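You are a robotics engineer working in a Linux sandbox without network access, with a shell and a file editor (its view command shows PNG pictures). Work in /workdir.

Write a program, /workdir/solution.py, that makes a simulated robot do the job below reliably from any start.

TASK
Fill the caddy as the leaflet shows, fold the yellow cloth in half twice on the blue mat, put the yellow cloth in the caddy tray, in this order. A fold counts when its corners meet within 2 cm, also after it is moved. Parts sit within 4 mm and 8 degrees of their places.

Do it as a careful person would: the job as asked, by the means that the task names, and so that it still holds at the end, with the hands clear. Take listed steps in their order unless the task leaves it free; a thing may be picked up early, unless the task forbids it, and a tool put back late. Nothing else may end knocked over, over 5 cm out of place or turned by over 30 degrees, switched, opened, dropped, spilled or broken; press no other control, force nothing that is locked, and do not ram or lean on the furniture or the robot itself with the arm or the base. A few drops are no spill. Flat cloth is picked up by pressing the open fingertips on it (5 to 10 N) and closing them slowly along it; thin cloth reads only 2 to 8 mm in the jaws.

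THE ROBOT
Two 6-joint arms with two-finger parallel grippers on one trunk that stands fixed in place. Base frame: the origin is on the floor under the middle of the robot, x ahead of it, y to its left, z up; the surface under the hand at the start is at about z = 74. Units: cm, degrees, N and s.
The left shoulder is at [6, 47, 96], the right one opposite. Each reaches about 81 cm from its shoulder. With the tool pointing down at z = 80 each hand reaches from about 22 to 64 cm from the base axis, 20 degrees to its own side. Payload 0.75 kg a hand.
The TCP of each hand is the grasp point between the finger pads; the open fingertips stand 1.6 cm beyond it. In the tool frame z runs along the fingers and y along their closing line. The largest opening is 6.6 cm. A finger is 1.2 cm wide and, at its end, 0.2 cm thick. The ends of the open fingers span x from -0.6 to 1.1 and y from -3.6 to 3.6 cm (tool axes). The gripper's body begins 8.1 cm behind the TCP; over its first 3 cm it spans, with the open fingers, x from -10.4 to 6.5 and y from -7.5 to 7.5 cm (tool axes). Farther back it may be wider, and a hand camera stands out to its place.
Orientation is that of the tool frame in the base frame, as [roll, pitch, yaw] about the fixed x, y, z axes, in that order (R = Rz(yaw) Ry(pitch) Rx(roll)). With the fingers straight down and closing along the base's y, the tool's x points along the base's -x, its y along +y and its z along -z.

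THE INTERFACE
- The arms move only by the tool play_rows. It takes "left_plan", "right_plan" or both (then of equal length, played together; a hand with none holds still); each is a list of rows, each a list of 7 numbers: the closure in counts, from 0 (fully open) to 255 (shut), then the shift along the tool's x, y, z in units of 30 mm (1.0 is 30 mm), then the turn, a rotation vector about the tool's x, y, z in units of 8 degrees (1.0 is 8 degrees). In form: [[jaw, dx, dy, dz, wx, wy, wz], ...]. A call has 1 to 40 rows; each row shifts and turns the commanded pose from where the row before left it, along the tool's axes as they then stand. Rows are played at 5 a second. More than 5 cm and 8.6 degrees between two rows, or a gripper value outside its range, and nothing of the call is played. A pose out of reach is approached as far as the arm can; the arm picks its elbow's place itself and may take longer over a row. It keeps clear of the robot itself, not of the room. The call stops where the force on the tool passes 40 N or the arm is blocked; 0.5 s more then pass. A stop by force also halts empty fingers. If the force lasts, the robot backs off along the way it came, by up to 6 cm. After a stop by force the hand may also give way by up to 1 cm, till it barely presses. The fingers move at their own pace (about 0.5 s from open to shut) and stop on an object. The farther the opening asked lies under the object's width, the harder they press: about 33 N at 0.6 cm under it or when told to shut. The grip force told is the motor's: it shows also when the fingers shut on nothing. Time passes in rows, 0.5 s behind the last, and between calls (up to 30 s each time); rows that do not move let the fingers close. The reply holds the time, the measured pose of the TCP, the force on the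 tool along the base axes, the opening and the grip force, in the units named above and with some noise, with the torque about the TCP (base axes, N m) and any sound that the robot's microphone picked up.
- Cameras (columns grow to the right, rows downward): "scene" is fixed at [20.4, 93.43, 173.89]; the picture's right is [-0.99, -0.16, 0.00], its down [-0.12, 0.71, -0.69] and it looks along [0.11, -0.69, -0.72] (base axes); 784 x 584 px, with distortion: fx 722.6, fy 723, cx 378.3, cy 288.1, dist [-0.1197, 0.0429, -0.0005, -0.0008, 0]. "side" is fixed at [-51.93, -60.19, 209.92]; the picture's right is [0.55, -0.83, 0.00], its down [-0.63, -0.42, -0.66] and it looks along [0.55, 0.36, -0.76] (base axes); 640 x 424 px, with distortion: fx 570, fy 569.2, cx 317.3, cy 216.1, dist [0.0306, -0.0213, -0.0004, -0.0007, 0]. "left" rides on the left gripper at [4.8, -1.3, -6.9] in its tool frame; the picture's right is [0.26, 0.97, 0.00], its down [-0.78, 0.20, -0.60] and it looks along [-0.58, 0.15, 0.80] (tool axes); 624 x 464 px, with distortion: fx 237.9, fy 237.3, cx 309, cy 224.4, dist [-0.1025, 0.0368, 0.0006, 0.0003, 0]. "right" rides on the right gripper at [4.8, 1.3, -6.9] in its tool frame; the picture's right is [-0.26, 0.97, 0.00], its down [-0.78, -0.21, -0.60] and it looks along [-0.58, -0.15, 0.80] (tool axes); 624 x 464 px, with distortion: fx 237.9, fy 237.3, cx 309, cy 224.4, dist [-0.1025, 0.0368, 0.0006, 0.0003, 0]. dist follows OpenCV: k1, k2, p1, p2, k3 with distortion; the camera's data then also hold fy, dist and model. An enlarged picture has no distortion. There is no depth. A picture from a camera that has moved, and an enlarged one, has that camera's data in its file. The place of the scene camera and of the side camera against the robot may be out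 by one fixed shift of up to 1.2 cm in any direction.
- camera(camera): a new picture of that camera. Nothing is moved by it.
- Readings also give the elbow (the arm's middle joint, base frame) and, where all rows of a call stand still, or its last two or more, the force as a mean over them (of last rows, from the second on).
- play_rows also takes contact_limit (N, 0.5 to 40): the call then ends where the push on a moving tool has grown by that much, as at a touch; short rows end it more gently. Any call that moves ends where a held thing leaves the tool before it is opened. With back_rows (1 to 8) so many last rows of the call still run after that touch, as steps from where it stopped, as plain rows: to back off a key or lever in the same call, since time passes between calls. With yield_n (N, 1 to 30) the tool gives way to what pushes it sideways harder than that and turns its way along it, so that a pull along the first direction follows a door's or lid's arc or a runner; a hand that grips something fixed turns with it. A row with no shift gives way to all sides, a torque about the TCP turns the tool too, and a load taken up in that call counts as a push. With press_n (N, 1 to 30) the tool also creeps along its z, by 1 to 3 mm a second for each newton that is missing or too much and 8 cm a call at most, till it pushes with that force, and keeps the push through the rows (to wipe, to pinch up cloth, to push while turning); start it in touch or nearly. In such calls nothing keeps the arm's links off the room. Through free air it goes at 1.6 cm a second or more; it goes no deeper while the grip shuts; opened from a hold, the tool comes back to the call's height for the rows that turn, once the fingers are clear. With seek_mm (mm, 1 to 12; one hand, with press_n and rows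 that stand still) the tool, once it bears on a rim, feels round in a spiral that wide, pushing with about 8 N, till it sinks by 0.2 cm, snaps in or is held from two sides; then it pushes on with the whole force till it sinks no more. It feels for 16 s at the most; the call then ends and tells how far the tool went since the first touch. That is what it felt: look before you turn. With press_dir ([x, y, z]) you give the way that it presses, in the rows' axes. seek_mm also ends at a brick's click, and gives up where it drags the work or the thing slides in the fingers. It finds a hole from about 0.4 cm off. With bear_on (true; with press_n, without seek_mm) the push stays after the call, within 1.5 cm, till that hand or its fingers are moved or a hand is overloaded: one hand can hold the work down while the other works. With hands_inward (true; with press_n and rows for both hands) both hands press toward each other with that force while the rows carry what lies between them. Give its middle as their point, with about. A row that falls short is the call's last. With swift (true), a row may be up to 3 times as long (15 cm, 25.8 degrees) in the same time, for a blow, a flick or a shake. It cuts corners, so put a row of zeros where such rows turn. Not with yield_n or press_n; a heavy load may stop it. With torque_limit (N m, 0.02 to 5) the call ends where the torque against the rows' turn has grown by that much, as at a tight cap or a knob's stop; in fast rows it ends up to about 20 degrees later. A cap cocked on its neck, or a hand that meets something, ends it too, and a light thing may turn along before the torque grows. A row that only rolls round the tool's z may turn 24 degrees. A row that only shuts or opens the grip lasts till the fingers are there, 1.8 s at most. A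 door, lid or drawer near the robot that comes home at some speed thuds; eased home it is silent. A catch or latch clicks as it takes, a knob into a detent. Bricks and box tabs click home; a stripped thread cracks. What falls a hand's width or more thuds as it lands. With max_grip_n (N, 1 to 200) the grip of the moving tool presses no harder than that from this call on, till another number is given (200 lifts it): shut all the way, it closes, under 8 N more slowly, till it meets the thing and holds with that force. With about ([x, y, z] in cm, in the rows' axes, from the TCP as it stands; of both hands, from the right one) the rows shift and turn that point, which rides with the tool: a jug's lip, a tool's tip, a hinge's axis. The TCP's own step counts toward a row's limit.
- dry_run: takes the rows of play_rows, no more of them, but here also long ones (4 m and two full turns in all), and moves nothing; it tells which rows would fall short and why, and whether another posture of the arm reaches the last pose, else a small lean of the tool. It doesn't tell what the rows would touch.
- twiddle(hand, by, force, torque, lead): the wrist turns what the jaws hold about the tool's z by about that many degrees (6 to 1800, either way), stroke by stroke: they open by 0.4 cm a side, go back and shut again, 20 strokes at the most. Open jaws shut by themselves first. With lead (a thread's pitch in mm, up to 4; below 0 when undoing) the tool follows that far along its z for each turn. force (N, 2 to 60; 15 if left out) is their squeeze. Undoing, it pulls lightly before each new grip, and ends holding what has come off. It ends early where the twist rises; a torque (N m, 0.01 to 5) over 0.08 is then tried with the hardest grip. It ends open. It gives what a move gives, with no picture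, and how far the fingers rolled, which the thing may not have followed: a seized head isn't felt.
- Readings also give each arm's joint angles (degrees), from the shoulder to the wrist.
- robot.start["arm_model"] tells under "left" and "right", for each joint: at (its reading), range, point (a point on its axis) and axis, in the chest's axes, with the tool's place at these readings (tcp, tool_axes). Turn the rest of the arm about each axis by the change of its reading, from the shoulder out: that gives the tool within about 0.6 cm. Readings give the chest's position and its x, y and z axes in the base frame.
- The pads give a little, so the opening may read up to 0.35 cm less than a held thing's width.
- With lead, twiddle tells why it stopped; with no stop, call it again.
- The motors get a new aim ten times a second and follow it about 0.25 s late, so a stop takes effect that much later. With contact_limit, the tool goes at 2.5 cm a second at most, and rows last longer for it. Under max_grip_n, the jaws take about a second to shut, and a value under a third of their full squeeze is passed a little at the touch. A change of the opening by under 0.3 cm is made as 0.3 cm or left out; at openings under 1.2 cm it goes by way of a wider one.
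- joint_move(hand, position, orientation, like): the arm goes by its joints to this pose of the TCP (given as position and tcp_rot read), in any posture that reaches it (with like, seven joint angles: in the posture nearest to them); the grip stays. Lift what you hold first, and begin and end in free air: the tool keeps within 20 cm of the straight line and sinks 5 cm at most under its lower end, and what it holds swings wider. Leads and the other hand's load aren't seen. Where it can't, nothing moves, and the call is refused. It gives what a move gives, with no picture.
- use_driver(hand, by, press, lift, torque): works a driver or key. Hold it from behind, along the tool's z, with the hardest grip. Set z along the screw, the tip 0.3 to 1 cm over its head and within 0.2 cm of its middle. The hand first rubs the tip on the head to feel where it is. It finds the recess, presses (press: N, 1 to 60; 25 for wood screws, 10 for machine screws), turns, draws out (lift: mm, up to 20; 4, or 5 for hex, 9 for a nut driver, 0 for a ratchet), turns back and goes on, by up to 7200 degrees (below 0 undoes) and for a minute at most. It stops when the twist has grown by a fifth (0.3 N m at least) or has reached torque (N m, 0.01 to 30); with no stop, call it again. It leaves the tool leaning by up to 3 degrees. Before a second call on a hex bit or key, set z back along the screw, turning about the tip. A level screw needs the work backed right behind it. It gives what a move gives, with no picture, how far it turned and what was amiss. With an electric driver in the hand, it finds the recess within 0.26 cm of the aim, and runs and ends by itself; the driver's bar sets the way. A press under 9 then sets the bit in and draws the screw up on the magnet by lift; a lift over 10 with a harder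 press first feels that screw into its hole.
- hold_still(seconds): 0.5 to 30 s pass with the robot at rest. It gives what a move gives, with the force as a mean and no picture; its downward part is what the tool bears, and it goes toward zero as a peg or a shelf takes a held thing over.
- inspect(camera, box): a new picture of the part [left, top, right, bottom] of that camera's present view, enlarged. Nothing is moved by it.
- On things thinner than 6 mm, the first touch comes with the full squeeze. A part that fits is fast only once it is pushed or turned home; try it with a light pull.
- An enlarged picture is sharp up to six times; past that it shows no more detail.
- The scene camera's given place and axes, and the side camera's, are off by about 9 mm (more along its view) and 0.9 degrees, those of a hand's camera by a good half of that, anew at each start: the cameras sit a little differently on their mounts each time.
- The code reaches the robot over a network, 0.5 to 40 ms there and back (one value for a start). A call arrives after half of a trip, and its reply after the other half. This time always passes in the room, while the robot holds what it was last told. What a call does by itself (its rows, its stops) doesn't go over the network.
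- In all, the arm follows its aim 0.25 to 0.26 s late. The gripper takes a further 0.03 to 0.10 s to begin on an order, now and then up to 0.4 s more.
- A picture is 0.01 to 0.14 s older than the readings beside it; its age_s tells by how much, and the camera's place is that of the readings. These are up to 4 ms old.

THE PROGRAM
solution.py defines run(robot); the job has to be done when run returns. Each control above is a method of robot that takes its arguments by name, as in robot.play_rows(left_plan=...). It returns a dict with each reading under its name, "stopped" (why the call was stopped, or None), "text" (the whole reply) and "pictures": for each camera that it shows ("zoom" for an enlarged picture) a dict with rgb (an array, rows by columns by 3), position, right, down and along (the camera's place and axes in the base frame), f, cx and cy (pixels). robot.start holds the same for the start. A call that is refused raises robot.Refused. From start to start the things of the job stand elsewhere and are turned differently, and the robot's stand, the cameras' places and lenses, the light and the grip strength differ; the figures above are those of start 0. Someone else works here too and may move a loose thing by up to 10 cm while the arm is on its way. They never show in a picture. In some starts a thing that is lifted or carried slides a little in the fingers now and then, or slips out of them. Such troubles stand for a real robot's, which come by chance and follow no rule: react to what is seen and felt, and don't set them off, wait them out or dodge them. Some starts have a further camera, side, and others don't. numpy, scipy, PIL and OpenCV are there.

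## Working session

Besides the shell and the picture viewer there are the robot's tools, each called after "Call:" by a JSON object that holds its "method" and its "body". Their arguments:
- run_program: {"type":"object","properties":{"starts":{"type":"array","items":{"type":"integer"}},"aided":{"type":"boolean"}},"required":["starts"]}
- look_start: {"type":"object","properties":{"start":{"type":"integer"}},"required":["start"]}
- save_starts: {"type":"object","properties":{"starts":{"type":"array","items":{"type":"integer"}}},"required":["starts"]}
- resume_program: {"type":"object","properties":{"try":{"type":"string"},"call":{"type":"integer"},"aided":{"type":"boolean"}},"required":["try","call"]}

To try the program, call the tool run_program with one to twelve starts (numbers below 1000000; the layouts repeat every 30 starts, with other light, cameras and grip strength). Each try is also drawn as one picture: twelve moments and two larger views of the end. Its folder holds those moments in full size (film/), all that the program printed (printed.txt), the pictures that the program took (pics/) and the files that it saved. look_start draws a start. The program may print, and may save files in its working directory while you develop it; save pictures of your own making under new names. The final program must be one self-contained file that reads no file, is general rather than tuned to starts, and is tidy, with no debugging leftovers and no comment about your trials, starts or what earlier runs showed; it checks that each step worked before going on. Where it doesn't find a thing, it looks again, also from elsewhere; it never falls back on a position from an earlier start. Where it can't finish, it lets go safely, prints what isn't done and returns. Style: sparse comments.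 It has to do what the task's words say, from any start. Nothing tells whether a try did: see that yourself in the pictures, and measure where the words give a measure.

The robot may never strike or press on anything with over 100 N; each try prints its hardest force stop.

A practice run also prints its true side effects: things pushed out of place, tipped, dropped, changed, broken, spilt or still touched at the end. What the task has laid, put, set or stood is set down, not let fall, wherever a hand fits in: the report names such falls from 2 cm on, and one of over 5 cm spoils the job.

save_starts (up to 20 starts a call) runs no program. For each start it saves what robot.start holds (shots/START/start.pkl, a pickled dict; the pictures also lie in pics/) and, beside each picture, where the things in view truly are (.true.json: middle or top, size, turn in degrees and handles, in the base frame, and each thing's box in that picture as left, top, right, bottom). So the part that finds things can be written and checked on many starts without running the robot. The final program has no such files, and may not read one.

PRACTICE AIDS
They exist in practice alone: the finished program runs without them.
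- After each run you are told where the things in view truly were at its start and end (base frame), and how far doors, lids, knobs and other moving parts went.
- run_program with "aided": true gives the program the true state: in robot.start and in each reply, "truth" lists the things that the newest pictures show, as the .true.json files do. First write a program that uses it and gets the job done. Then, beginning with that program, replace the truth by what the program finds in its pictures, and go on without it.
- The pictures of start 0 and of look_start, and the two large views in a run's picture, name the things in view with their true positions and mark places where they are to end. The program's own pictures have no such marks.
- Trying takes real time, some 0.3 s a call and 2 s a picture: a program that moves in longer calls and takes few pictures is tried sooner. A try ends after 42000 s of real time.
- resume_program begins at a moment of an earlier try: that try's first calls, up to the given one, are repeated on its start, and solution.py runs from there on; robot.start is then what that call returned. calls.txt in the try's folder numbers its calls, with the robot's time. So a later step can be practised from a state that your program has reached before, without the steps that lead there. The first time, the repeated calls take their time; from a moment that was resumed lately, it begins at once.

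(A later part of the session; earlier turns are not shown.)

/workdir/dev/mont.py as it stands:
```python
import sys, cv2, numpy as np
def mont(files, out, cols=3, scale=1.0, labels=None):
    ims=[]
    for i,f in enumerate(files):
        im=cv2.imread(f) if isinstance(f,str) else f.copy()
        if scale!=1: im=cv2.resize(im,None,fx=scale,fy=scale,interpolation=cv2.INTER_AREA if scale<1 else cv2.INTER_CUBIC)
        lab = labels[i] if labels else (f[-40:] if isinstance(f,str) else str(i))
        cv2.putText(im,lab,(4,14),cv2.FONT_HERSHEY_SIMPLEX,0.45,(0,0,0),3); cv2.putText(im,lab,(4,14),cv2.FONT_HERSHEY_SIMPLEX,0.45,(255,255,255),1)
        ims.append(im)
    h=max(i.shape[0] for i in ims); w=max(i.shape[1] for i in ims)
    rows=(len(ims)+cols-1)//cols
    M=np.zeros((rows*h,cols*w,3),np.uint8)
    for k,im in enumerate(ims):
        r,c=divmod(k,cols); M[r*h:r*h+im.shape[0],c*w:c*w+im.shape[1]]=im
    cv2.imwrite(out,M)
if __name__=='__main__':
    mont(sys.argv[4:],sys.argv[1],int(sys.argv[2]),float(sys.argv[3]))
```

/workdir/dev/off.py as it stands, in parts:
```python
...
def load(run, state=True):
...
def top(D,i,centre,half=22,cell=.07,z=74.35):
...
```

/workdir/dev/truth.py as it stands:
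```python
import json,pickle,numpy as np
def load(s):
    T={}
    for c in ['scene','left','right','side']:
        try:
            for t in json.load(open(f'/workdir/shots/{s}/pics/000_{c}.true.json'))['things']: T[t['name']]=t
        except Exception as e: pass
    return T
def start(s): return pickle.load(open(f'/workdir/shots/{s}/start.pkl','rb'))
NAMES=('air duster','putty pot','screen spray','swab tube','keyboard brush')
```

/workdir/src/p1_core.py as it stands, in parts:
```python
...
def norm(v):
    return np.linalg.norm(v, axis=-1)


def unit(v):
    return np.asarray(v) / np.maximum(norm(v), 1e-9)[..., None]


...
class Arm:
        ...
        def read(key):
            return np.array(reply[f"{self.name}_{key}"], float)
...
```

```bash
cd /workdir && cat dev/cy.py dev/y1.py dev/hook.py dev/mk.sh dev/rs.py dev/st37.py dev/ex.py dev/state.py; ls; ls runs 2>/dev/null | tail -15
```

```text
import traceback
SHOTS = {'hung', 'hung2', 'over', 'combed', 'combed1', 'fail'}
LIMIT = 4200
CHOICES = dict(apex=[2], ridge=[-135], force2=[8, 15], scoop=[1.0], open1=[4.5], open2=[6.6], along=[.5], hang2=[6.5, 4.5], lack=[.5], flat=[.9], run=[19], skim=[10.3], roll=[22, 40], low=[1.8], speed=[3], push=[3], deep=[1.4],
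    over=[.3, .7], inside=[5.5])
CHOICES['pass'] = [0, 0, 0, 1]
def cycles(F):
    rng = np.random.default_rng(); LOG['state']['bench'] = F.bench; t0 = time.time(); quick = 0
    while time.time() - t0 < LIMIT and quick < 4:
        CYCLE[0] += 1; t1 = NOW[0]
        P.update({k: v[rng.integers(len(v))] for k, v in CHOICES.items()})
        try:
            F.fold_and_store(); F.take_back()
        except Trouble as e: mark('fail', None, why=str(e))
        except Exception: mark('fail', None, why=traceback.format_exc()[-400:])
        try: F.put_down()
        except Exception as e: mark('fail', None, why='putdown ' + repr(e))
        for a in (F.left, F.right): a.untangle()
        quick = quick + 1 if NOW[0] - t1 < 40 else 0; dump()
def go(F, L, R): cycles(F)
import traceback
def run(robot):
    robot = Spy(robot); L, R = Arm(robot, 'left'), Arm(robot, 'right'); ROBOT[:] = robot, L, R
    rng = np.random.default_rng(); out = []
    try:
        s = survey_table(robot, L, R); table = Table(s)
        LOG['state'] = dict(L=L.error, R=R.error, mat=s.mat, caddy=s.caddy, bal=(L.balance, R.balance))
        try: Filling(table).fill()
        except Exception as e:
            print(traceback.format_exc()[-300:])
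            for a in (L, R): a.jaws(6.6); a.move(raised(a.pose, 95))
        LOG['state']['caddy_end'] = table.caddy; note_('FILLED')
        cycles(Folding(table))
    except Exception: print(traceback.format_exc()[-600:])
    finally: dump(); print('t', NOW[0], round(time.time() - T0))

import pickle, time
np.set_printoptions(precision=2, suppress=True, linewidth=200)
LOG = dict(views=[], ev=[]); T0 = time.time(); TRUTH = {}; LAST = {}; NCALL = [0]; NOW = [0]
def note_(*a):
    with open('log.txt', 'a') as f: print('[%d %.0f %.0f]' % (NCALL[0], NOW[0], time.time() - T0), *a, file=f)
def dump(): pickle.dump(LOG, open('log.pkl', 'wb'))
class Spy:
    def __init__(s, robot):
        s.r = robot; s.start = robot.start; s.Refused = robot.Refused; s.take(robot.start)
        LOG['start'] = {k: v for k, v in robot.start.items() if k != 'pictures'}
    def take(s, r):
        LAST.update({a: b for a, b in r.items() if a.startswith(('left_', 'right_'))})
        NOW[0] = r.get('time', NOW[0]) or 0
        for t in r.get('truth') or []: TRUTH[t['name']] = dict(t, at=NCALL[0])
    def __getattr__(s, k):
        def f(**kw):
            r = getattr(s.r, k)(**kw); NCALL[0] += 1; s.take(r)
            if r.get('stopped'): note_('STOP', k, r['stopped'])
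            for name, pic in (r.get('pictures') or {}).items():
                LOG['views'].append(dict(call=NCALL[0], cam=kw.get('camera'), pic={a: b for a, b in pic.items() if a != 'rgb'},
                    reply=dict(LAST, truth=r.get('truth'))))
            return r
        return f
def shot(robot, tag, cam='scene'):
    robot.camera(camera=cam); t = TRUTH['yellow cloth']; LOG['views'][-1]['tag'] = tag
    note_('SHOT', tag, t['at'] == NCALL[0], t['own_corners'], t['lies_open'], t['top_z'], {k: v for k, v in t.items() if k not in ('name', 'centre', 'corners', 'top_z', 'own_corners', 'lies_open', 'box', 'at')})
ROBOT = []; LOG['marks'] = []; CYCLE = [0]; P = {}
def mark(tag, arm=None, **kw):
    if arm is not None: look(arm)
    t = TRUTH.get('yellow cloth') or {}
    if arm is not None and t and t['at'] != NCALL[0] or tag in SHOTS: ROBOT[0].camera(camera='scene'); t = TRUTH.get('yellow cloth') or {}
    LOG['views'][-1]['tag'] = '%d %s' % (CYCLE[0], tag)
    LOG['marks'].append(dict(kw, tag=tag, cycle=CYCLE[0], call=NCALL[0], t=NOW[0], view=len(LOG['views']) - 1, P=dict(P), arm=arm and arm.name,
        c=np.array(t.get('own_corners', np.zeros((4, 3)))), open=t.get('lies_open'), top=t.get('top_z'), fresh=t.get('at') == NCALL[0],
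        **{a.name: dict(tool=a.tool, gap=float(a.gap), force=a.force) for a in ROBOT[1:]}))
    note_('MARK', tag, *['%.2f' % a.gap for a in ROBOT[1:]], kw)
SHOTS = set()
def where(item):
    t = TRUTH.get(item.name) or {}
    return np.r_[t.get('centre', [0, 0, 0]), t.get('tilt', 0)]
#!/bin/sh
# dev/mk.sh experiment.py : solution.py = sources (without the final run) + hook + experiment
cd /workdir; cat $(ls src/p*.py | grep -v p9_) dev/hook.py "$@" > solution.py; python3 -m py_compile solution.py
import traceback
def setup(robot):
    robot, L, R, mat, caddy = restore(robot); ROBOT[:] = robot, L, R
    T = Table.__new__(Table); T.left, T.right, T.mat, T.caddy, T.places = L, R, mat, caddy, {}
    T.places = {i: T.well(i) for i in ITEMS}
    for a in (L, R): a.opening = 0.0 if a.gap < 1 else float(a.gap)
    return Folding(T), L, R
def run(robot):
    try: go(*setup(robot))
    except Trouble as e: print(e)
    except Exception: print(traceback.format_exc()[-500:])
    finally: dump(); print('t', NOW[0], round(time.time() - T0))
STATE = {'L': np.array([0.0838, 0.0853, -0.0435, -2.2571, -3.6379, 0.6847, 0.0175, 0.0308, 0.0728, 0.0594, 0.0298, 0.2723, 0.7709, 0.0443, 0.0095, -0.7139, -0.438]), 'R': np.array([-0.0606, 0.2487, 0.1445, -1.7597, -0.8973, -2.6722, -0.0061, -0.0287, 0.0517, -0.1054, -0.3368, 0.0689, -0.0273, 1.3423, -0.3802, 0.2152, -0.4696]), 'mat': np.array([43.6093, 17.4138, -77.1454]), 'caddy': np.array([56.2659, -15.5921, -77.1991]), 'bal': np.array([[1.0683, 1.0663, 1.0419], [1.101, 1.0612, 1.0164]]), 'caddy_end': np.array([54.8477, -17.5747, -79.8929]), 'bench': np.array([32.9593, -1.2362, 9.0])}
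def restore(robot):
    robot = Spy(robot); L, R = Arm(robot, 'left'), Arm(robot, 'right'); LOG['state'] = STATE
    L.error, R.error = STATE['L'], STATE['R']; L.balance, R.balance = np.float32(STATE['bal'])
    return robot, L, R, STATE['mat'], STATE.get('caddy_end', STATE['caddy'])
def wedge(arm, xy, z, way, roll, opening):
    side = 1 if heading(way - 90) @ arm.outward(xy) > 0 else -1
    lower = rolled(at_height(xy, MAT_TOP + 0.15 + z), way - 90 * side, roll * side)
    return np.r_[(pose_frame(lower) @ [0, side * opening / 2, 0, 1])[:3], lower[3:]]
def slide(arm, way, force, step=0.4):
    n = int(norm(way) / step) + 1
    return arm.press([arm.row(np.r_[at_height(way, 0) @ arm.tool[:3, :3] / 3 / n, 0, 0, 0])] * n + [arm.row()], force)
def corners(): return np.array(TRUTH['yellow cloth']['own_corners'])
def zoom(tag, arm, point=None, **kw):
    magnify(look(arm), fingertips(arm) if point is None else point, 7); t = TRUTH['yellow cloth']; mark(tag, None, **kw)
def stylus(arm, points, spin, least=0):
    out = arm.outward(np.mean(points, 0)); spin = bearing(out) + wrap(spin - bearing(out), 180)
    for tilt in sorted(range(-30, 52, 3), key=lambda t: abs(t - least)):
        tools = [backed(pose(p, MAT_TOP + 0.5 * np.sin(np.radians(abs(tilt))), spin, tilt * out), TIP) for p in points]
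        if all(arm.reaches(t, 57.5 + abs(tilt) / 22) for t in tools): return tools
    raise Trouble('no reach')
def pin(arm, point, force=15):
    arm.opening = 1.0; t = stylus(arm, [point], bearing(arm.outward(point)), 30)[0]
    arm.swing(shifted(t, z=10)); sweep({arm: [shifted(t, z=1)]}); arm.settle(shifted(t, z=.6), .3, 2, height=.4)
    arm.press([arm.row()] * 6, force, bear_on=True)
def wipe(arm, a, b, force=3, opening=1.0, step=0.8, turn=0):
    arm.opening = opening; t = stylus(arm, [a, b], bearing(arm.outward(b)) + turn)[0]
    sweep({arm: [raised(arm.pose, 82), shifted(t, z=5), shifted(t, z=.8)]}, 4); arm.press([arm.row()] * 4, force)
    r = slide(arm, b - a, force, step); f = arm.force
    arm.move(shifted(arm.pose, z=4)); return f
def top_mark(F, tag, near, d=38, **kw):
    F.peer(F.left, near, d, -20); mark(tag, None, o=100 * TRUTH['yellow cloth']['lies_open'], tz=TRUTH['yellow cloth']['top_z'], **kw)
def frame_of():
    c = corners()[:, :2]; near = c[c[:, 0].argsort()[:2]]; near = near[near[:, 1].argsort()]
    return np.r_[near[0], bearing(near[1] - near[0]) - 90]
def thumb(F, arm, tip, out, depth=5.0, roll=3, force=4):
    _, t = F.pinches(arm, tip - depth * out, [bearing(out) + 90, bearing(out) - 90])[0]
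    arm.opening = 1.3; sweep({arm: [raised(arm.pose, 82), shifted(t, z=5), shifted(t, z=1)]}, 4); arm.settle(shifted(t, z=.5), .3, 2, height=.4)
    arm.press([arm.row()] * 4, force); y = arm.tool[:3, 1]; s = np.sign(y[:2] @ out); way = unit(s * y[:2])
    rows = [arm.row((0, 0, 0, -(np.degrees(arm.tool[2, 1] / arm.tool[2, 2]) + s * roll) / 8, 0, 0))]
    step = np.r_[at_height(way * 2.65, 0) @ arm.tool[:3, :3] / 3 / 6, 0, 0, 0]
    for arm.opening in np.linspace(1.3, 6.6, 7)[1:]: rows.append(arm.row(step))
    arm.press(rows + [arm.row(), arm.row((0, 0, 0, s * (roll + 1.5) / 8, 0, 0)), arm.row(), arm.row()], force); mark('thumbed', arm)
    arm.move(shifted(arm.pose, z=4))
def ordered(fr):
    c = corners(); l = local(fr, c) - 14.7
    return c[[(l @ w).argmax() for w in ((-1, -1), (1, -1), (1, 1), (-1, 1))]]
import sys,pickle,glob,numpy as np
S=pickle.load(open(glob.glob('/workdir/runs/'+sys.argv[1])[0]+'/log.pkl','rb'))['state']
print('STATE = {'+', '.join('%r: np.array(%r)'%(k,np.asarray(v,float).round(4).tolist()) for k,v in S.items())+'}')
print('''def restore(robot):
    robot = Spy(robot); L, R = Arm(robot, 'left'), Arm(robot, 'right'); LOG['state'] = STATE
    L.error, R.error = STATE['L'], STATE['R']; L.balance, R.balance = np.float32(STATE['bal'])
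    return robot, L, R, STATE['mat'], STATE.get('caddy_end', STATE['caddy'])''')
__pycache__
dev
pics
runs
shots
solution.py
src
start0
view
063_start37
064_start37
065_start37
066_start37
067_start37
068_start31
068_start32
068_start34
068_start36
068_start38
068_start46
068_start50
068_start55
068_start58
068_start59
```

```bash
cd /workdir && cat dev/g2.py dev/ms.py dev/tg.py dev/vw.py; python3 dev/g2.py 065,066,067,068 5 2>&1 | tail -40
```

```text
exec(open('/workdir/dev/off.py').read())
# gather of each corner in the fold-2 pinch
for run in sorted(sum((glob.glob('/workdir/runs/'+g) for g in sys.argv[1].split(',')),[])):
    M=pickle.load(open(run+'/log.pkl','rb'))['marks']; st=None
    for i,m in enumerate(M):
        if m['tag']=='strip': st=m
        if m['tag']=='fail': st=None
        if m['tag']=='pinched' and st:
            c=st['c']; ac=unit(M[i-1]['left']['tool'][:2,1]); o=(c[:,:2]@ac).argsort()
            if max(norm(c[o[0]]-c[o[1]]),norm(c[o[2]]-c[o[3]]))<float(sys.argv[2]):
                o=sorted(o[:2],key=lambda k:-c[k,2])+sorted(o[2:],key=lambda k:-c[k,2])
                g=np.abs((m['c']-c)[o,:2]@ac)
                print(run[-11:-8]+run[-3:],m['cycle'],'op',m['opening'],'F',m['P'].get('force'),'gap %.2f'%m['left']['gap'],g.round(1),end=' ;; ' if i%2 else '\n')
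            st=None
import sys,re
exec(open('/workdir/dev/off.py').read())
np.set_printoptions(precision=1)
def tips(m,a): return (m[a]['tool']@[0,0,1.6,1])[:3]
def fmt(v): return re.sub(r'\s+',' ',str(np.round(v,1).tolist() if not isinstance(v,(str,type(None))) else v)).replace(', ',',')
STD=('tag','cycle','call','t','view','P','arm','c','open','top','fresh','left','right')
if __name__=='__main__':
  for run in sorted(glob.glob('/workdir/runs/'+sys.argv[1]+('' if '_' in sys.argv[1] else '*'))):
    for m in pickle.load(open(run+'/log.pkl','rb'))['marks']:
        if re.fullmatch(sys.argv[2],m['tag']) and (len(sys.argv)<4 or str(m['cycle']) in sys.argv[3].split(',') or '%s.%d'%(run.split('start')[-1],m['cycle']) in sys.argv[3].split(',')):
            print('%s.%d'%(run.split('start')[-1],m['cycle']),m['tag'],'v%d'%m['view'],*[k+'='+fmt(v) for k,v in m.items() if k not in STD],'c',fmt(m['c']),'L',fmt(tips(m,'left')),'R',fmt(tips(m,'right')))
import sys
exec(open('/workdir/dev/off.py').read())
# tg.py RUNGLOB tags cols [cycles] [full]: crops round the cloth for tagged views
import re
def crop(im,w):
    h=cv2.cvtColor(cv2.GaussianBlur(im,(0,0),1.5),cv2.COLOR_BGR2HSV)
    m=cv2.morphologyEx(cv2.inRange(h,(20,165,50),(30,255,255)),cv2.MORPH_OPEN,disc(2)); n,lab,st,_=cv2.connectedComponentsWithStats(cv2.dilate(m,disc(8)))
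    x,y,bw,bh=st[1+st[1:,4].argmax(),:4] if n>1 and 'full' not in sys.argv else (0,0,im.shape[1],im.shape[0]); b=[x,y,x+bw,y+bh]; r=max(bw,bh,90)*(.5 if 'full' in sys.argv else .56); k=w/2/r
    return cv2.warpAffine(cv2.GaussianBlur(im,(0,0),max(.3,.4/k)),np.array([[k,0,w/2-k*(b[0]+b[2])/2],[0,k,w/2-k*(b[1]+b[3])/2]]),(w,w),flags=cv2.INTER_CUBIC)
cols=int(sys.argv[3]); w=min(1200//cols,400); ims=[]; tags=[]
for run in sorted(glob.glob('/workdir/runs/'+sys.argv[1]+('' if '_' in sys.argv[1] else '*'))):
    D=load(run.split('/')[-1])
    for m in D['marks']:
        if re.fullmatch(sys.argv[2],m['tag']) and (len(sys.argv)<5 or sys.argv[4] in ('all','full') or str(m['cycle']) in sys.argv[4].split(',') or '%s.%d'%(run.split('start')[-1],m['cycle']) in sys.argv[4].split(',')):
            ims.append(crop(marked(D,m["view"]),w)); tags.append('%s.%d %s'%(run.split('start')[-1],m['cycle'],m['tag']))
mont(ims[:48],'/workdir/view/a.png',cols,1,tags); print(len(ims))
exec(open('/workdir/dev/off.py').read())
# vw.py RUN ids cols [mask colour]: views with true cloth corners
D=load(sys.argv[1]+('' if '_' in sys.argv[1] else '*')); ids=[int(i) for i in sys.argv[2].split(',')]; cols=int(sys.argv[3]); ims=[]
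for i in ids:
    im=cv2.imread(D['files'][i]); l=D['views'][i]
    if l['cam'] in D['arms']:
        v=D['view'](i)
        if len(sys.argv)>4: cv2.drawContours(im,cv2.findContours(np.uint8(v.mask(sys.argv[4])),cv2.RETR_LIST,cv2.CHAIN_APPROX_NONE)[0],-1,(255,0,255),1)
        if 'yellow cloth' in v.truth: dots(im,v.project(np.array(v.truth['yellow cloth']['own_corners'])),(0,0,255),3)
    w=1200//cols; ims.append(cv2.resize(im,(w,w*3//4),interpolation=cv2.INTER_AREA))
mont(ims,'/workdir/view/a.png',cols,1,[str(i) for i in ids])
```

```bash
cd /workdir && cat src/p2_view.py; sed -n 279,284p src/p7_fold.py
```

```text
# ---------------------------------------------------------------- pictures

def sample(image, pixels):
    flat = np.asarray(pixels, np.float32).reshape(-1, 2)
    padded = np.resize(flat, (len(flat) // 1024 + 1, 1024, 2))
    values = cv2.remap(np.asarray(image, np.float32), padded, None, cv2.INTER_LINEAR)
    values = values.reshape((-1,) + image.shape[2:])[:len(flat)]
    return values.reshape(np.shape(pixels)[:-1] + image.shape[2:])


def disc(radius):
    y, x = np.mgrid[-int(radius):int(radius) + 1, -int(radius):int(radius) + 1]
    return (np.hypot(x, y) <= radius).astype(np.uint8)


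def grid(centre, half, cell):
    ticks = np.arange(-round(half / cell), round(half / cell) + 1) * cell
    return np.stack(np.meshgrid(centre[0] + ticks, centre[1] + ticks), -1)


class View:
    """A picture from a hand's camera."""

    def __init__(self, arm, picture):
        self.arm, self.joints = arm, arm.joints
        axes = Rotation.from_matrix(np.transpose([picture[k] for k in ("right", "down", "along")]))
        self.reading = frame(picture["position"], axes.as_matrix())
        self.focal = np.array([picture["f"], picture.get("fy", picture["f"])])
        self.centre = np.array([picture["cx"], picture["cy"]])
        self.dist = np.array(picture.get("dist", np.zeros(5)), float)
        self.raw = cv2.GaussianBlur(np.asarray(picture["rgb"], np.float32), (0, 0), 0.7)
        self.size = np.array(self.raw.shape[1::-1])
        self.masks = {}

    @property
    def rgb(self):
        return self.raw * self.arm.balance

    @property
    def frame(self):
        return self.arm.camera(self.joints, self.reading, self.arm.error)

    def project(self, points, camera=None):
        camera = self.frame if camera is None else camera
        local = (points - camera[:3, 3]) @ camera[:3, :3]
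        x, y = np.moveaxis(np.clip(local[..., :2] / np.maximum(local[..., 2:], 0.01), -4, 4), -1, 0)
        k1, k2, p1, p2 = self.dist[:4]
        r = x * x + y * y
        gain = 1 + k1 * r + k2 * r * r + 2 * (p1 * y + p2 * x)
        return np.stack([x * gain + p2 * r, y * gain + p1 * r], -1) * self.focal + self.centre

    def rays(self, pixels):
        """Undistorted directions in the camera's axes, with z = 1."""
        seen = (np.asarray(pixels, float) - self.centre) / self.focal
        rays = at_height(seen, 1.0)
        for _ in range(12):
            rays[..., :2] += 0.8 * (seen - (self.project(rays, np.eye(4)) - self.centre) / self.focal)
        return rays

    def on_level(self, pixels, z):
        camera = self.frame
        rays = self.rays(pixels) @ camera[:3, :3].T
        return (camera[:3, 3] + rays * (z - camera[2, 3]) / rays[..., 2:])[..., :2]

    def shows(self, pixels, margin=2):
        return ((pixels >= margin) & (pixels <= self.size - 1 - margin)).all(-1)

    def mask(self, colour):
        if self.masks.get(colour, (None,))[0] is not self.arm.balance:
            self.masks[colour] = self.arm.balance, self.classify(colour)
        return self.masks[colour][1]

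    def classify(self, colour):
        r, g, b = np.moveaxis(np.log(self.rgb + 8), -1, 0)
        red, blue, light = r - g, b - g, self.rgb.max(-1)
        grey = (np.abs(red - 0.08) < 0.25) & (np.abs(blue + 0.03) < 0.27)
        return {
            "blue": lambda: (blue - red > 0.4) & (red < -0.15) & (blue > 0.12),
            "wood": lambda: (red + 0.45 * blue > 0.08) & (red < 0.6) & (blue < -0.1),
            "straw": lambda: (red + 0.42 * blue < 0.06) & (np.abs(red - 0.25) < 0.25) & (blue < -0.24),
            "yellow": lambda: self.mask("straw") & ((light > 150) | (blue < -0.6)),
            "red": lambda: (red > 0.6) & (blue > -0.35),
            "green": lambda: (red < -0.12) & (blue < -0.3),
            "teal": lambda: (red < -0.35) & (np.abs(blue) < 0.25),
            "orange": lambda: (red > 0.42) & (blue < -0.48),
            "white": lambda: grey & (light > 150),
            "dark": lambda: grey & (light < 125),
        }[colour]()

    def tint(self, colour):
        return self.rgb @ np.float32({
            "red": (1, -0.5, -0.5), "green": (-0.6, 1.3, -0.7), "teal": (-1, 0.5, 0.5),
            "white": (0.2, 0.2, 0.2), "orange": (0.8, 0, -0.8)}[colour])


def look(arm):
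    return View(arm, arm.robot.camera(camera=arm.name)["pictures"][arm.name])


def magnify(view, point, radius):
    """An enlarged picture of what lies within the radius of the point."""
    half = radius * view.focal[0] / norm(point - view.frame[:3, 3])
    centre = np.clip(view.project(point), half, view.size - half)
    box = [int(edge) for edge in (*(centre - half), *(centre + half))]
    return View(view.arm, view.arm.robot.inspect(camera=view.arm.name, box=box)["pictures"]["zoom"])


def facing(point, distance, spin, lean=(0, 0)):
    """The pose from which the hand's camera sees the point clear of the fingers."""
    tool = pose(point, point[2], spin, lean)
    tool[:3] -= pose_frame(tool)[:3, :3] @ [4.8 - 0.2 * distance, 0, distance - 6.9]
    return tool

    def spread(self):
        """Hang the cloth from both hands and draw it away over the mat, so that its free corners lie near."""
        span = min(norm(fingertips(self.left) - fingertips(self.right)), CLOTH - 5)
        sweep({arm: [dangling(arm, at_height(fingertips(arm), 91), arm.pose[5])] for arm in (self.left, self.right)},
              4, wait=0)
        self.carry(span - 1, (8, 31))
```

```bash
cd /workdir && cat > /tmp/a.py <<'E'
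exec(open('/workdir/dev/off.py').read())
np.set_printoptions(precision=1,suppress=True,linewidth=200)
for run in sorted(glob.glob('/workdir/runs/06[3-8]*')):
    M=pickle.load(open(run+'/log.pkl','rb'))['marks']; st=None
    for i,m in enumerate(M):
        if m['tag']=='strip':
            st=m; c=m['c']; o=c[:,1].argsort(); o=sorted(o[:2],key=lambda k:-c[k,2])+sorted(o[2:],key=lambda k:c[k,2])
            print(run[-11:],m['cycle'],'call',m['call'],{k:m['P'].get(k) for k in('force2','hang2','roll','open2')})
        if m['tag'] in('fail',): st=None
        if st and m['tag'] in ('strip','pressed','pinched','draped','over','down','square','stored'):
            print('  ',m['tag'].ljust(8),'v%d'%m['view'],'gap %.2f'%m['left']['gap'],m['c'][o].round(1).tolist(),(m['left']['tool']@[0,0,1.6,1])[:3])
E
python3 /tmp/a.py | sed 's/, /,/g'
```

```text
063_start37 0 call 64 {'force2': None,'hang2': None,'roll': 22,'open2': None}
   strip    v20 gap 6.54 [[34.8,-2.7,75.2],[35.7,-3.4,75.0],[28.8,25.7,74.5],[31.0,25.8,74.9]] [39.3 15.8 93.1]
065_start37 0 call 118 {'force2': None,'hang2': 6.5,'roll': 22,'open2': 6.6}
   strip    v27 gap 6.58 [[34.1,-0.7,75.8],[34.7,-1.3,74.3],[31.5,26.7,74.3],[29.1,28.1,74.5]] [36.4  7.8 95.3]
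   pressed  v32 gap 6.60 [[34.1,-0.7,75.8],[34.7,-1.3,74.3],[31.5,26.6,74.3],[29.2,27.9,74.6]] [39.7 13.9 74.4]
   pinched  v33 gap 0.38 [[31.2,3.9,75.8],[31.6,3.1,74.3],[31.5,23.7,74.3],[29.2,24.9,74.6]] [39.3 14.3 75.8]
   draped   v34 gap 0.38 [[31.8,10.9,78.2],[31.8,13.1,77.7],[33.2,13.1,78.4],[32.1,15.7,77.2]] [39.6 14.  89.2]
   over     v37 gap 0.38 [[28.2,24.4,75.9],[27.5,27.1,75.7],[28.6,26.7,76.5],[27.9,29.4,75.2]] [35.6 27.5 87.3]
   down     v38 gap 0.38 [[29.0,20.4,74.3],[27.5,20.6,74.6],[30.3,21.7,74.3],[28.4,22.7,75.3]] [38.2 11.2 75.6]
   square   v39 gap 6.57 [[29.0,20.5,74.3],[27.5,20.7,74.6],[30.3,21.8,74.3],[28.4,22.8,75.3]] [37.6 15.3 91.7]
   stored   v45 gap 6.57 [[42.0,-13.2,74.5],[41.9,-13.6,75.0],[43.5,-12.7,74.7],[43.0,-12.3,76.0]] [ 30.  48. 104.]
067_start37 0 call 64 {'force2': None,'hang2': 6.5,'roll': 40,'open2': 6.6}
   strip    v17 gap 6.60 [[39.2,-2.2,74.8],[39.9,-2.1,74.7],[31.5,26.3,74.4],[32.2,24.9,74.7]] [38.7  6.  95.5]
   pressed  v22 gap 6.60 [[39.2,-2.2,74.8],[39.8,-2.1,74.7],[31.5,26.2,74.4],[32.2,24.9,74.7]] [43.2 13.1 74.4]
   pinched  v23 gap 0.32 [[37.3,1.3,75.0],[38.0,0.6,75.0],[32.1,23.8,74.3],[32.6,22.6,74.6]] [42.8 13.7 75.5]
   draped   v24 gap 0.32 [[37.5,8.6,77.6],[36.8,9.8,76.7],[35.8,14.3,77.2],[35.5,15.0,77.9]] [43.  13.2 89.6]
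   over     v27 gap 0.32 [[26.0,28.9,75.3],[26.3,30.0,74.3],[24.7,33.5,75.1],[24.4,34.9,75.7]] [32.3 32.8 87.5]
   down     v28 gap 0.32 [[26.5,26.5,74.4],[29.3,27.9,74.3],[26.0,27.5,75.5],[26.4,27.2,76.6]] [36.8 17.2 75.5]
   square   v29 gap 6.60 [[26.4,26.5,74.5],[29.3,27.9,74.3],[25.9,27.5,75.5],[26.3,27.2,76.5]] [37.6 14.5 88.2]
   stored   v35 gap 6.60 [[43.0,-12.1,74.5],[44.0,-9.9,74.5],[43.0,-12.4,74.8],[43.2,-12.5,75.7]] [ 30.2  48.1 103.9]
068_start31 5 call 1345 {'force2': 15,'hang2': 4.5,'roll': 22,'open2': 6.6}
   strip    v378 gap 6.60 [[34.9,0.4,74.7],[35.1,1.8,74.3],[35.0,29.5,74.3],[37.4,31.2,74.5]] [37.6  9.6 95.5]
   pressed  v383 gap 6.60 [[34.9,0.4,74.7],[35.1,1.8,74.3],[35.1,29.3,74.3],[37.5,31.0,74.5]] [42.1 15.5 74.5]
   pinched  v384 gap 0.31 [[34.5,2.8,74.6],[35.1,3.4,74.3],[35.0,27.4,74.3],[37.1,29.2,74.4]] [41.8 16.  75.2]
   draped   v385 gap 0.31 [[34.2,13.7,77.1],[36.3,14.8,75.8],[35.9,17.2,77.8],[36.6,16.7,75.6]] [41.6 15.4 89.3]
   over     v388 gap 0.30 [[34.8,30.9,75.3],[37.4,31.9,74.3],[36.7,33.6,75.8],[37.5,33.7,74.3]] [42.2 31.1 87.3]
   down     v389 gap 0.30 [[33.4,23.0,74.7],[36.7,25.6,74.3],[36.0,24.5,74.7],[36.7,26.1,74.8]] [42.3 12.8 75.7]
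   square   v390 gap 6.60 [[33.4,23.0,74.7],[36.7,25.6,74.3],[36.0,24.5,74.6],[36.7,26.1,74.8]] [42.2 16.7 91.6]
   stored   v396 gap 6.60 [[46.1,-13.7,74.9],[49.1,-11.2,74.6],[48.9,-12.8,74.9],[49.2,-11.0,75.3]] [ 29.7  47.9 104.3]
   pressed  v400 gap 6.60 [[46.2,-13.7,74.5],[49.2,-11.1,74.5],[48.7,-12.4,74.7],[49.4,-10.9,75.1]] [ 30.   48.1 104. ]
   pinched  v401 gap 6.60 [[46.7,-13.0,74.9],[49.5,-11.2,74.6],[49.9,-13.4,76.0],[50.1,-11.1,76.5]] [ 30.   48.1 104. ]
   pressed  v406 gap 3.50 [[44.9,-8.3,76.3],[48.9,-9.8,77.0],[31.3,5.2,74.1],[34.9,-1.0,74.3]] [38.8 10.2 74.5]
   pinched  v407 gap 0.18 [[44.9,-8.3,76.3],[49.0,-9.6,77.1],[30.6,4.9,74.1],[34.4,-0.4,74.3]] [38.3 10.5 75.6]
   pressed  v425 gap 2.82 [[47.9,20.5,74.3],[34.7,2.2,74.3],[28.9,38.4,74.1],[52.7,22.6,74.3]] [46.7 21.  74.5]
   pinched  v426 gap 0.17 [[46.0,20.3,74.9],[34.7,2.2,74.3],[30.5,38.2,74.1],[50.7,23.4,77.5]] [46.2 21.3 75.6]
   pressed  v442 gap 6.57 [[33.9,2.1,74.5],[60.7,5.4,74.6],[34.4,30.3,74.3],[60.8,33.7,74.3]] [35.3 29.  81.5]
   pinched  v443 gap 6.57 [[35.0,2.8,77.1],[59.8,3.3,74.9],[33.0,29.1,74.3],[58.7,31.6,74.3]] [35.3 29.  81.5]
   pressed  v445 gap 4.91 [[35.0,2.8,77.1],[59.8,3.3,74.9],[33.1,29.0,74.3],[58.7,31.6,74.3]] [34.1 28.2 74.4]
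   pinched  v446 gap 0.25 [[35.0,2.8,77.1],[59.7,3.3,74.9],[33.8,28.0,76.3],[59.6,32.0,74.3]] [34.  28.3 76.5]
   pressed  v461 gap 6.60 [[56.6,2.6,76.7],[32.7,3.3,74.6],[56.7,31.0,74.7],[35.9,31.0,74.8]] [36.8 29.8 81.2]
   pinched  v462 gap 6.60 [[55.4,1.1,76.8],[33.4,4.1,75.9],[55.4,29.3,74.6],[35.1,30.5,74.8]] [36.8 29.8 81.2]
   pressed  v464 gap 4.97 [[55.4,1.0,76.8],[33.4,4.1,75.9],[55.4,29.3,74.5],[35.7,30.3,75.1]] [36.4 29.4 74.4]
   pinched  v465 gap 0.16 [[55.3,0.9,76.7],[33.4,4.1,75.9],[55.0,29.3,74.5],[36.7,29.7,77.4]] [36.2 29.4 76.1]
   pressed  v480 gap 6.57 [[32.7,0.6,74.9],[57.0,4.3,75.9],[33.7,29.2,74.3],[59.2,30.4,77.0]] [34.7 28.  81.3]
   pinched  v481 gap 6.57 [[33.3,0.6,76.5],[54.8,1.7,76.0],[31.7,26.8,74.3],[55.8,27.9,76.8]] [34.7 28.  81.3]
   pressed  v483 gap 4.93 [[33.3,0.6,76.6],[54.8,1.7,76.0],[31.9,26.7,74.4],[55.8,27.9,76.8]] [32.9 25.7 74.4]
   pinched  v484 gap 0.25 [[33.1,0.8,76.7],[54.3,1.9,76.0],[32.4,25.7,76.2],[54.3,28.7,76.5]] [32.5 25.7 76.3]
068_start46 1 call 460 {'force2': 8,'hang2': 6.5,'roll': 22,'open2': 6.6}
   strip    v129 gap 6.59 [[36.4,1.7,74.9],[40.2,0.4,74.3],[38.6,31.0,74.3],[39.0,29.6,74.6]] [41.   8.8 95.6]
   pressed  v134 gap 6.59 [[36.4,1.7,74.9],[40.2,0.4,74.3],[38.6,30.8,74.3],[39.0,29.4,74.6]] [44.9 15.6 74.4]
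   pinched  v135 gap 0.34 [[36.4,4.5,74.8],[39.9,2.2,74.3],[38.4,28.2,74.3],[38.9,27.1,74.6]] [44.4 15.9 75.7]
   draped   v136 gap 0.34 [[38.1,13.4,77.3],[40.4,17.1,74.7],[37.3,18.2,77.7],[38.7,16.6,78.0]] [44.5 15.8 89.4]
   over     v139 gap 0.34 [[39.5,27.4,74.9],[40.7,33.5,75.0],[37.4,30.9,75.0],[39.1,30.5,75.6]] [44.3 30.6 87.2]
   down     v140 gap 0.34 [[38.6,20.2,74.3],[39.9,27.0,74.7],[36.5,24.5,74.3],[38.0,24.1,74.8]] [43.4 12.6 75.9]
   square   v141 gap 6.57 [[38.6,20.2,74.3],[39.9,26.9,74.7],[36.6,24.4,74.3],[38.0,24.0,74.8]] [43.3 16.5 91.6]
068_start50 5 call 1273 {'force2': 8,'hang2': 4.5,'roll': 22,'open2': 6.6}
   strip    v347 gap 6.59 [[36.2,-8.6,75.2],[35.6,-10.1,74.3],[32.7,18.6,74.3],[35.1,20.4,74.6]] [33.7  1.6 94.9]
   pressed  v352 gap 6.59 [[36.2,-8.6,75.2],[35.6,-10.1,74.3],[32.7,18.5,74.3],[35.1,20.3,74.6]] [40.9  5.2 74.4]
   pinched  v353 gap 0.32 [[35.8,-7.0,75.1],[34.2,-6.3,74.3],[32.7,16.4,74.3],[35.0,18.4,74.6]] [40.4  5.7 75.3]
   draped   v354 gap 0.32 [[35.9,4.7,76.3],[34.9,1.6,77.9],[34.0,4.9,77.8],[35.5,5.8,76.0]] [40.7  5.3 89.5]
   over     v357 gap 0.32 [[30.4,26.9,74.3],[29.4,23.7,75.6],[28.6,26.9,75.5],[29.7,28.0,74.1]] [35.1 27.1 87.4]
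   down     v358 gap 0.35 [[30.8,20.7,74.3],[27.8,17.1,75.1],[28.8,19.3,74.8],[30.5,21.1,75.2]] [36.8  8.6 75.6]
   square   v359 gap 6.59 [[30.8,20.7,74.3],[27.8,17.1,75.1],[28.7,19.3,74.7],[30.5,21.1,75.2]] [36.3 12.8 91.6]
   stored   v365 gap 6.59 [[44.3,-23.7,74.5],[40.8,-26.5,75.2],[41.9,-25.2,74.9],[44.0,-23.6,75.4]] [ 30.   47.9 104.1]
   pressed  v369 gap 6.59 [[44.4,-23.5,74.5],[41.0,-26.4,75.3],[42.1,-25.0,75.1],[44.2,-23.4,74.6]] [ 30.1  48.  104. ]
   pinched  v370 gap 6.59 [[44.2,-23.7,74.5],[41.0,-25.9,75.4],[42.7,-25.8,75.2],[43.7,-23.7,75.5]] [ 30.1  48.  104. ]
   pressed  v375 gap 3.48 [[45.5,-22.7,75.2],[42.6,-13.2,74.3],[29.3,-6.8,74.3],[44.5,5.5,74.6]] [46.2  2.5 74.6]
   pinched  v376 gap 0.00 [[44.5,-21.7,77.1],[42.5,-12.2,74.3],[29.3,-5.9,74.3],[45.1,6.6,75.1]] [45.6  2.8 75.1]
   pressed  v377 gap 4.51 [[44.6,-21.7,77.1],[42.5,-12.2,74.3],[29.3,-5.9,74.3],[45.5,5.9,75.2]] [46.5  2.6 74.7]
   pinched  v378 gap 0.38 [[44.0,-20.2,77.1],[42.8,-11.2,74.3],[30.7,-3.1,74.3],[44.3,5.3,74.7]] [46.2  2.6 74.7]
068_start55 1 call 351 {'force2': 8,'hang2': 4.5,'roll': 22,'open2': 6.6}
   strip    v101 gap 6.59 [[32.8,6.1,75.0],[33.3,6.3,74.7],[38.0,35.6,74.6],[37.7,35.3,74.9]] [41.  12.3 95.4]
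   pressed  v106 gap 6.59 [[32.9,6.1,75.1],[33.5,6.3,74.8],[38.1,35.3,74.6],[37.8,35.1,74.9]] [43.1 18.8 74.4]
   pinched  v107 gap 0.29 [[33.1,9.0,74.9],[33.5,9.1,74.7],[38.1,34.3,74.6],[37.0,32.3,74.5]] [42.6 19.  75.6]
   draped   v108 gap 0.29 [[35.2,19.3,77.6],[36.5,19.0,77.6],[37.1,22.9,74.6],[37.0,23.5,77.5]] [43.  19.2 89.6]
   over     v111 gap 0.29 [[37.4,31.2,74.9],[39.0,31.6,74.7],[38.0,31.6,74.3],[38.5,35.3,74.8]] [45.  31.4 86.9]
   down     v112 gap 0.29 [[35.5,24.4,74.3],[37.0,25.3,74.3],[37.5,28.8,74.3],[36.6,26.1,75.1]] [42.1 12.6 75.7]
   square   v113 gap 6.59 [[35.5,24.4,74.3],[37.1,25.3,74.3],[37.5,28.8,74.3],[36.6,26.1,75.1]] [42.6 16.8 91.7]
   stored   v119 gap 6.59 [[40.2,-5.4,74.5],[41.4,-5.1,74.6],[42.0,-2.1,75.2],[40.6,-4.5,75.2]] [ 30.   48.2 104. ]
   pressed  v123 gap 6.59 [[40.4,-5.2,74.4],[41.6,-4.9,74.5],[42.2,-1.9,74.5],[40.7,-4.3,74.8]] [ 29.9  48.  104.4]
   pinched  v124 gap 6.59 [[40.6,-5.9,74.5],[41.8,-5.6,74.6],[41.6,-2.5,75.0],[41.1,-5.5,74.8]] [ 29.9  48.  104.4]
   pressed  v129 gap 3.52 [[38.5,2.4,75.6],[38.1,1.2,76.8],[43.6,18.1,74.3],[27.3,10.6,74.6]] [31.8  9.2 74.4]
   pinched  v130 gap 0.00 [[38.3,2.5,75.8],[37.9,1.2,76.9],[42.3,17.9,74.3],[26.8,9.3,74.3]] [31.6  9.8 75.7]
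   pressed  v131 gap 4.45 [[38.3,2.5,75.8],[37.9,1.2,76.9],[42.3,17.9,74.3],[26.8,9.2,74.3]] [32.   9.2 74.4]
   pinched  v132 gap 0.22 [[38.1,2.5,75.7],[37.7,1.3,76.9],[40.2,17.3,74.3],[27.8,9.2,74.9]] [31.8  9.5 75.7]
   pressed  v150 gap 2.75 [[54.1,21.9,74.3],[31.9,6.6,77.6],[54.0,18.5,74.3],[38.2,43.2,74.9]] [50.6 20.5 74.5]
   pinched  v151 gap 0.00 [[54.1,21.7,74.3],[31.9,6.6,77.6],[53.3,18.8,74.4],[38.4,43.3,75.0]] [50.1 20.7 75.5]
   pressed  v152 gap 3.10 [[54.2,21.6,74.3],[31.9,6.6,77.6],[53.5,18.6,74.3],[38.5,43.3,74.9]] [50.4 20.7 74.5]
   pinched  v153 gap 0.22 [[54.2,21.5,74.6],[31.9,6.6,77.6],[52.9,20.5,74.5],[40.7,42.6,74.3]] [50.1 20.8 75.7]
   pressed  v166 gap 6.59 [[31.5,9.0,74.3],[57.4,5.2,74.3],[65.5,31.1,74.6],[38.8,36.6,74.7]] [39.7 33.9 81.4]
   pinched  v167 gap 6.59 [[32.0,9.5,74.7],[56.4,3.6,74.3],[64.5,29.9,74.6],[36.4,36.0,74.7]] [39.7 33.9 81.4]
   pressed  v169 gap 4.96 [[32.0,9.5,74.7],[56.4,3.6,74.3],[64.5,29.9,74.6],[36.6,35.9,74.8]] [37.6 34.4 74.3]
   pinched  v170 gap 0.22 [[32.0,9.6,74.9],[56.2,4.4,74.3],[63.7,31.3,74.6],[36.6,34.9,76.9]] [37.  34.5 76.4]
   pressed  v183 gap 6.59 [[54.6,5.8,74.9],[32.8,9.0,75.9],[38.6,36.4,74.3],[62.4,30.6,76.1]] [39.8 34.7 81.3]
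   pinched  v184 gap 6.59 [[53.6,4.7,75.0],[33.2,8.9,76.1],[36.9,35.3,74.3],[60.5,29.3,76.2]] [39.8 34.7 81.3]
   pressed  v186 gap 4.96 [[53.5,4.7,74.9],[33.2,8.9,76.2],[37.1,35.2,74.3],[60.4,29.3,76.2]] [38.2 33.6 74.3]
   pinched  v187 gap 0.16 [[53.1,4.8,74.9],[33.1,9.2,76.6],[37.4,34.1,76.1],[59.4,30.1,76.1]] [37.7 33.6 76.2]
   pressed  v202 gap 6.56 [[31.5,9.0,74.4],[57.6,5.8,75.6],[61.6,31.3,76.4],[37.9,35.5,75.0]] [39.1 34.2 81.1]
   pinched  v203 gap 6.56 [[32.2,8.8,74.6],[56.0,4.6,75.6],[59.8,30.1,76.3],[36.2,34.6,75.0]] [39.1 34.2 81.1]
   pressed  v205 gap 4.93 [[32.2,8.7,74.6],[56.0,4.6,75.6],[59.8,30.1,76.3],[36.5,34.5,75.0]] [37.4 32.9 74.3]
   pinched  v206 gap 0.19 [[32.0,9.1,75.0],[55.2,5.3,75.6],[58.4,31.3,76.1],[36.8,33.3,77.6]] [36.9 32.7 76.3]
```

```bash
cd /workdir
cat dev/off.py; cat > /tmp/a.py <<'E'
exec(open('/workdir/dev/off.py').read())
np.set_printoptions(precision=1,suppress=True,linewidth=200)
# offset of fold-1 pinches from true middle
for run in sorted(glob.glob('/workdir/runs/06[3-8]*')):
    M=pickle.load(open(run+'/log.pkl','rb'))['marks']
    for i,m in enumerate(M):
        if m['tag']=='hung1':
            p=[q for q in M[:i] if q['tag']=='pressed'][-1]; c=p['c']; o=c[:,1].argsort(); o=sorted(o[:2],key=lambda k:c[k,0])+sorted(o[2:],key=lambda k:c[k,0]); c=c[o]
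            out=[]
            for a,(u,v) in (('right',c[:2]),('left',c[2:])):
                t=(p[a]['tool']@[0,0,1.6,1])[:2]; out+=[round(float((t-(u+v)[:2]/2)@unit((v-u)[:2])),2),'len %.1f'%norm(v-u),'z',np.array([u[2],v[2]])-74.3]
            print(run[-11:],m['cycle'],*out,'hang z',m['c'][o,2])
E
python3 /tmp/a.py
```

```text
import sys, glob, pickle, os
sys.path.insert(0,'/workdir/dev')
exec(''.join(open(f).read() for f in sorted(glob.glob('/workdir/src/p*.py'))))
from mont import mont
import truth as TR
np.set_printoptions(precision=2,suppress=True,linewidth=200)
class Rb: pass
def load(run, state=True):
    run = sorted(glob.glob('/workdir/runs/'+run))[-1]
    D=pickle.load(open(run+'/log.pkl','rb')); rb=Rb(); rb.start=D['start']
    arms={n:Arm(rb,n) for n in ('left','right')}
    if state and 'state' in D: arms['left'].error=D['state']['L']; arms['right'].error=D['state']['R']
    if state and 'bal' in D.get('state',{}): arms['left'].balance,arms['right'].balance=D['state']['bal']
    fs=[f for f in sorted(glob.glob(run+'/pics/*.png'),key=lambda f:int(f.split('/')[-1].split('_')[0])) if '/000_' not in f][-len(D['views']):]
    def view(i):
        l=D['views'][i]; a=arms[l['cam']]; a.note(l['reply'])
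        v=View(a,dict(l['pic'],rgb=cv2.imread(fs[i])[...,::-1].copy())); v.call=l['call']; v.truth={t['name']:t for t in l['reply'].get('truth') or []}; v.tool=a.tool; v.log=l; v.file=fs[i]
        return v
    D.update(arms=arms,view=view,n=len(D['views']),files=fs,run=run)
    return D
def bgr(v): return cv2.imread(v.file)
def dots(im,px,col=(0,0,255),r=1,k=1):
    for p in np.reshape(px,(-1,2)):
        if np.abs(p).max()<5000: cv2.circle(im,(int((p[0]*k+(k-1)/2)*16),int((p[1]*k+(k-1)/2)*16)),int(r*16),col,-1,cv2.LINE_AA,4)
def top(D,i,centre,half=22,cell=.07,z=74.35):
    l=D['views'][i]; sp=grid((0,0),half,cell); sp=np.stack([centre[0]-sp[...,1],centre[1]-sp[...,0]],-1)
    if l['cam'] in D['arms']: v=D['view'](i); cam=v.frame
    else: v=View(D['arms']['left'],dict(l['pic'],rgb=cv2.imread(D['files'][i]))); cam=v.reading
    im=np.uint8(sample(cv2.imread(D['files'][i]),v.project(at_height(sp,z),cam)))
    for t in l['reply'].get('truth') or []:
        if t['name']=='yellow cloth':
            for n,c in enumerate(t['own_corners']):
                p=(int((centre[1]-c[1]+half)/cell),int((centre[0]-c[0]+half)/cell)); cv2.circle(im,p,2,(0,0,255),-1); cv2.putText(im,str(n),p,0,.5,(0,0,255))
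    return im
def marked(D,i):
    im=cv2.imread(D['files'][i])
    if D['views'][i]['cam'] in D['arms']:
        v=D['view'](i)
        if 'yellow cloth' in v.truth: dots(im,v.project(np.array(v.truth['yellow cloth']['own_corners'])),(0,0,255),2.5)
    return im
065_start37 0 0.66 len 28.3 z [1.2 0.8] 1.27 len 28.7 z [0.1 0.9] hang z [75.1 75.2 75.4 75.7]
067_start37 0 1.62 len 14.0 z [ 0.  -0.2] 0.66 len 28.8 z [0.4 0. ] hang z [78.1 78.8 77.7 75.8]
068_start31 5 0.56 len 28.2 z [0.4 0.1] 0.05 len 28.3 z [0. 0.] hang z [76.2 76.4 76.2 77.8]
068_start46 1 0.16 len 28.7 z [0.7 1.5] 0.26 len 29.0 z [0.  0.5] hang z [75.9 78.1 75.6 76. ]
068_start50 5 0.32 len 28.0 z [0.  1.2] -0.24 len 29.0 z [0.1 0. ] hang z [76.4 76.6 76.3 77.9]
068_start55 1 1.04 len 29.0 z [0. 0.] 0.6 len 28.8 z [0.2 0. ] hang z [74.4 75.  75.8 75.8]
```

```bash
cd /workdir && cat > /tmp/a.py <<'E'
exec(open('/workdir/dev/off.py').read())
ims=[];tags=[]
for run in sorted(glob.glob('/workdir/runs/068*')):
    D=load(run.split('/')[-1]); M=D['marks']
    for i,m in enumerate(M):
        if m['tag']=='spread':
            ims.append(top(D,m['view'],m['c'][:,:2].mean(0),21,.21)); tags.append('%s.%d %d'%(run[-2:],m['cycle'],100*m['open']))
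print(len(ims)); mont(ims[:30],'/workdir/view/a.png',6,1,tags)
D=load('068_start55')
print([(m['tag'],m['call']) for m in D['marks'] if m['cycle']==1])
E
python3 /tmp/a.py
```

```text
39
[('found', 223), ('pressed', 228), ('pinched', 231), ('length', 238), ('tip', 245), ('caught', 248), ('length', 257), ('tip', 264), ('caught', 269), ('combed', 272), ('trail', 279), ('pressed', 284), ('pinched', 287), ('paged', 289), ('hung', 294), ('spread', 305), ('pulled', 313), ('stretched', 320), ('smoothed', 326), ('pressed', 335), ('pinched', 338), ('hung1', 340), ('combed1', 342), ('strip', 351), ('close1', 354), ('close1', 357), ('pressed', 362), ('pinched', 365), ('draped', 367), ('combed2', 369), ('over', 372), ('down', 374), ('square', 378), ('close2', 381), ('under', 388), ('taken', 391), ('in', 393), ('stored', 397), ('close3', 402), ('pressed', 410), ('pinched', 413)]
```

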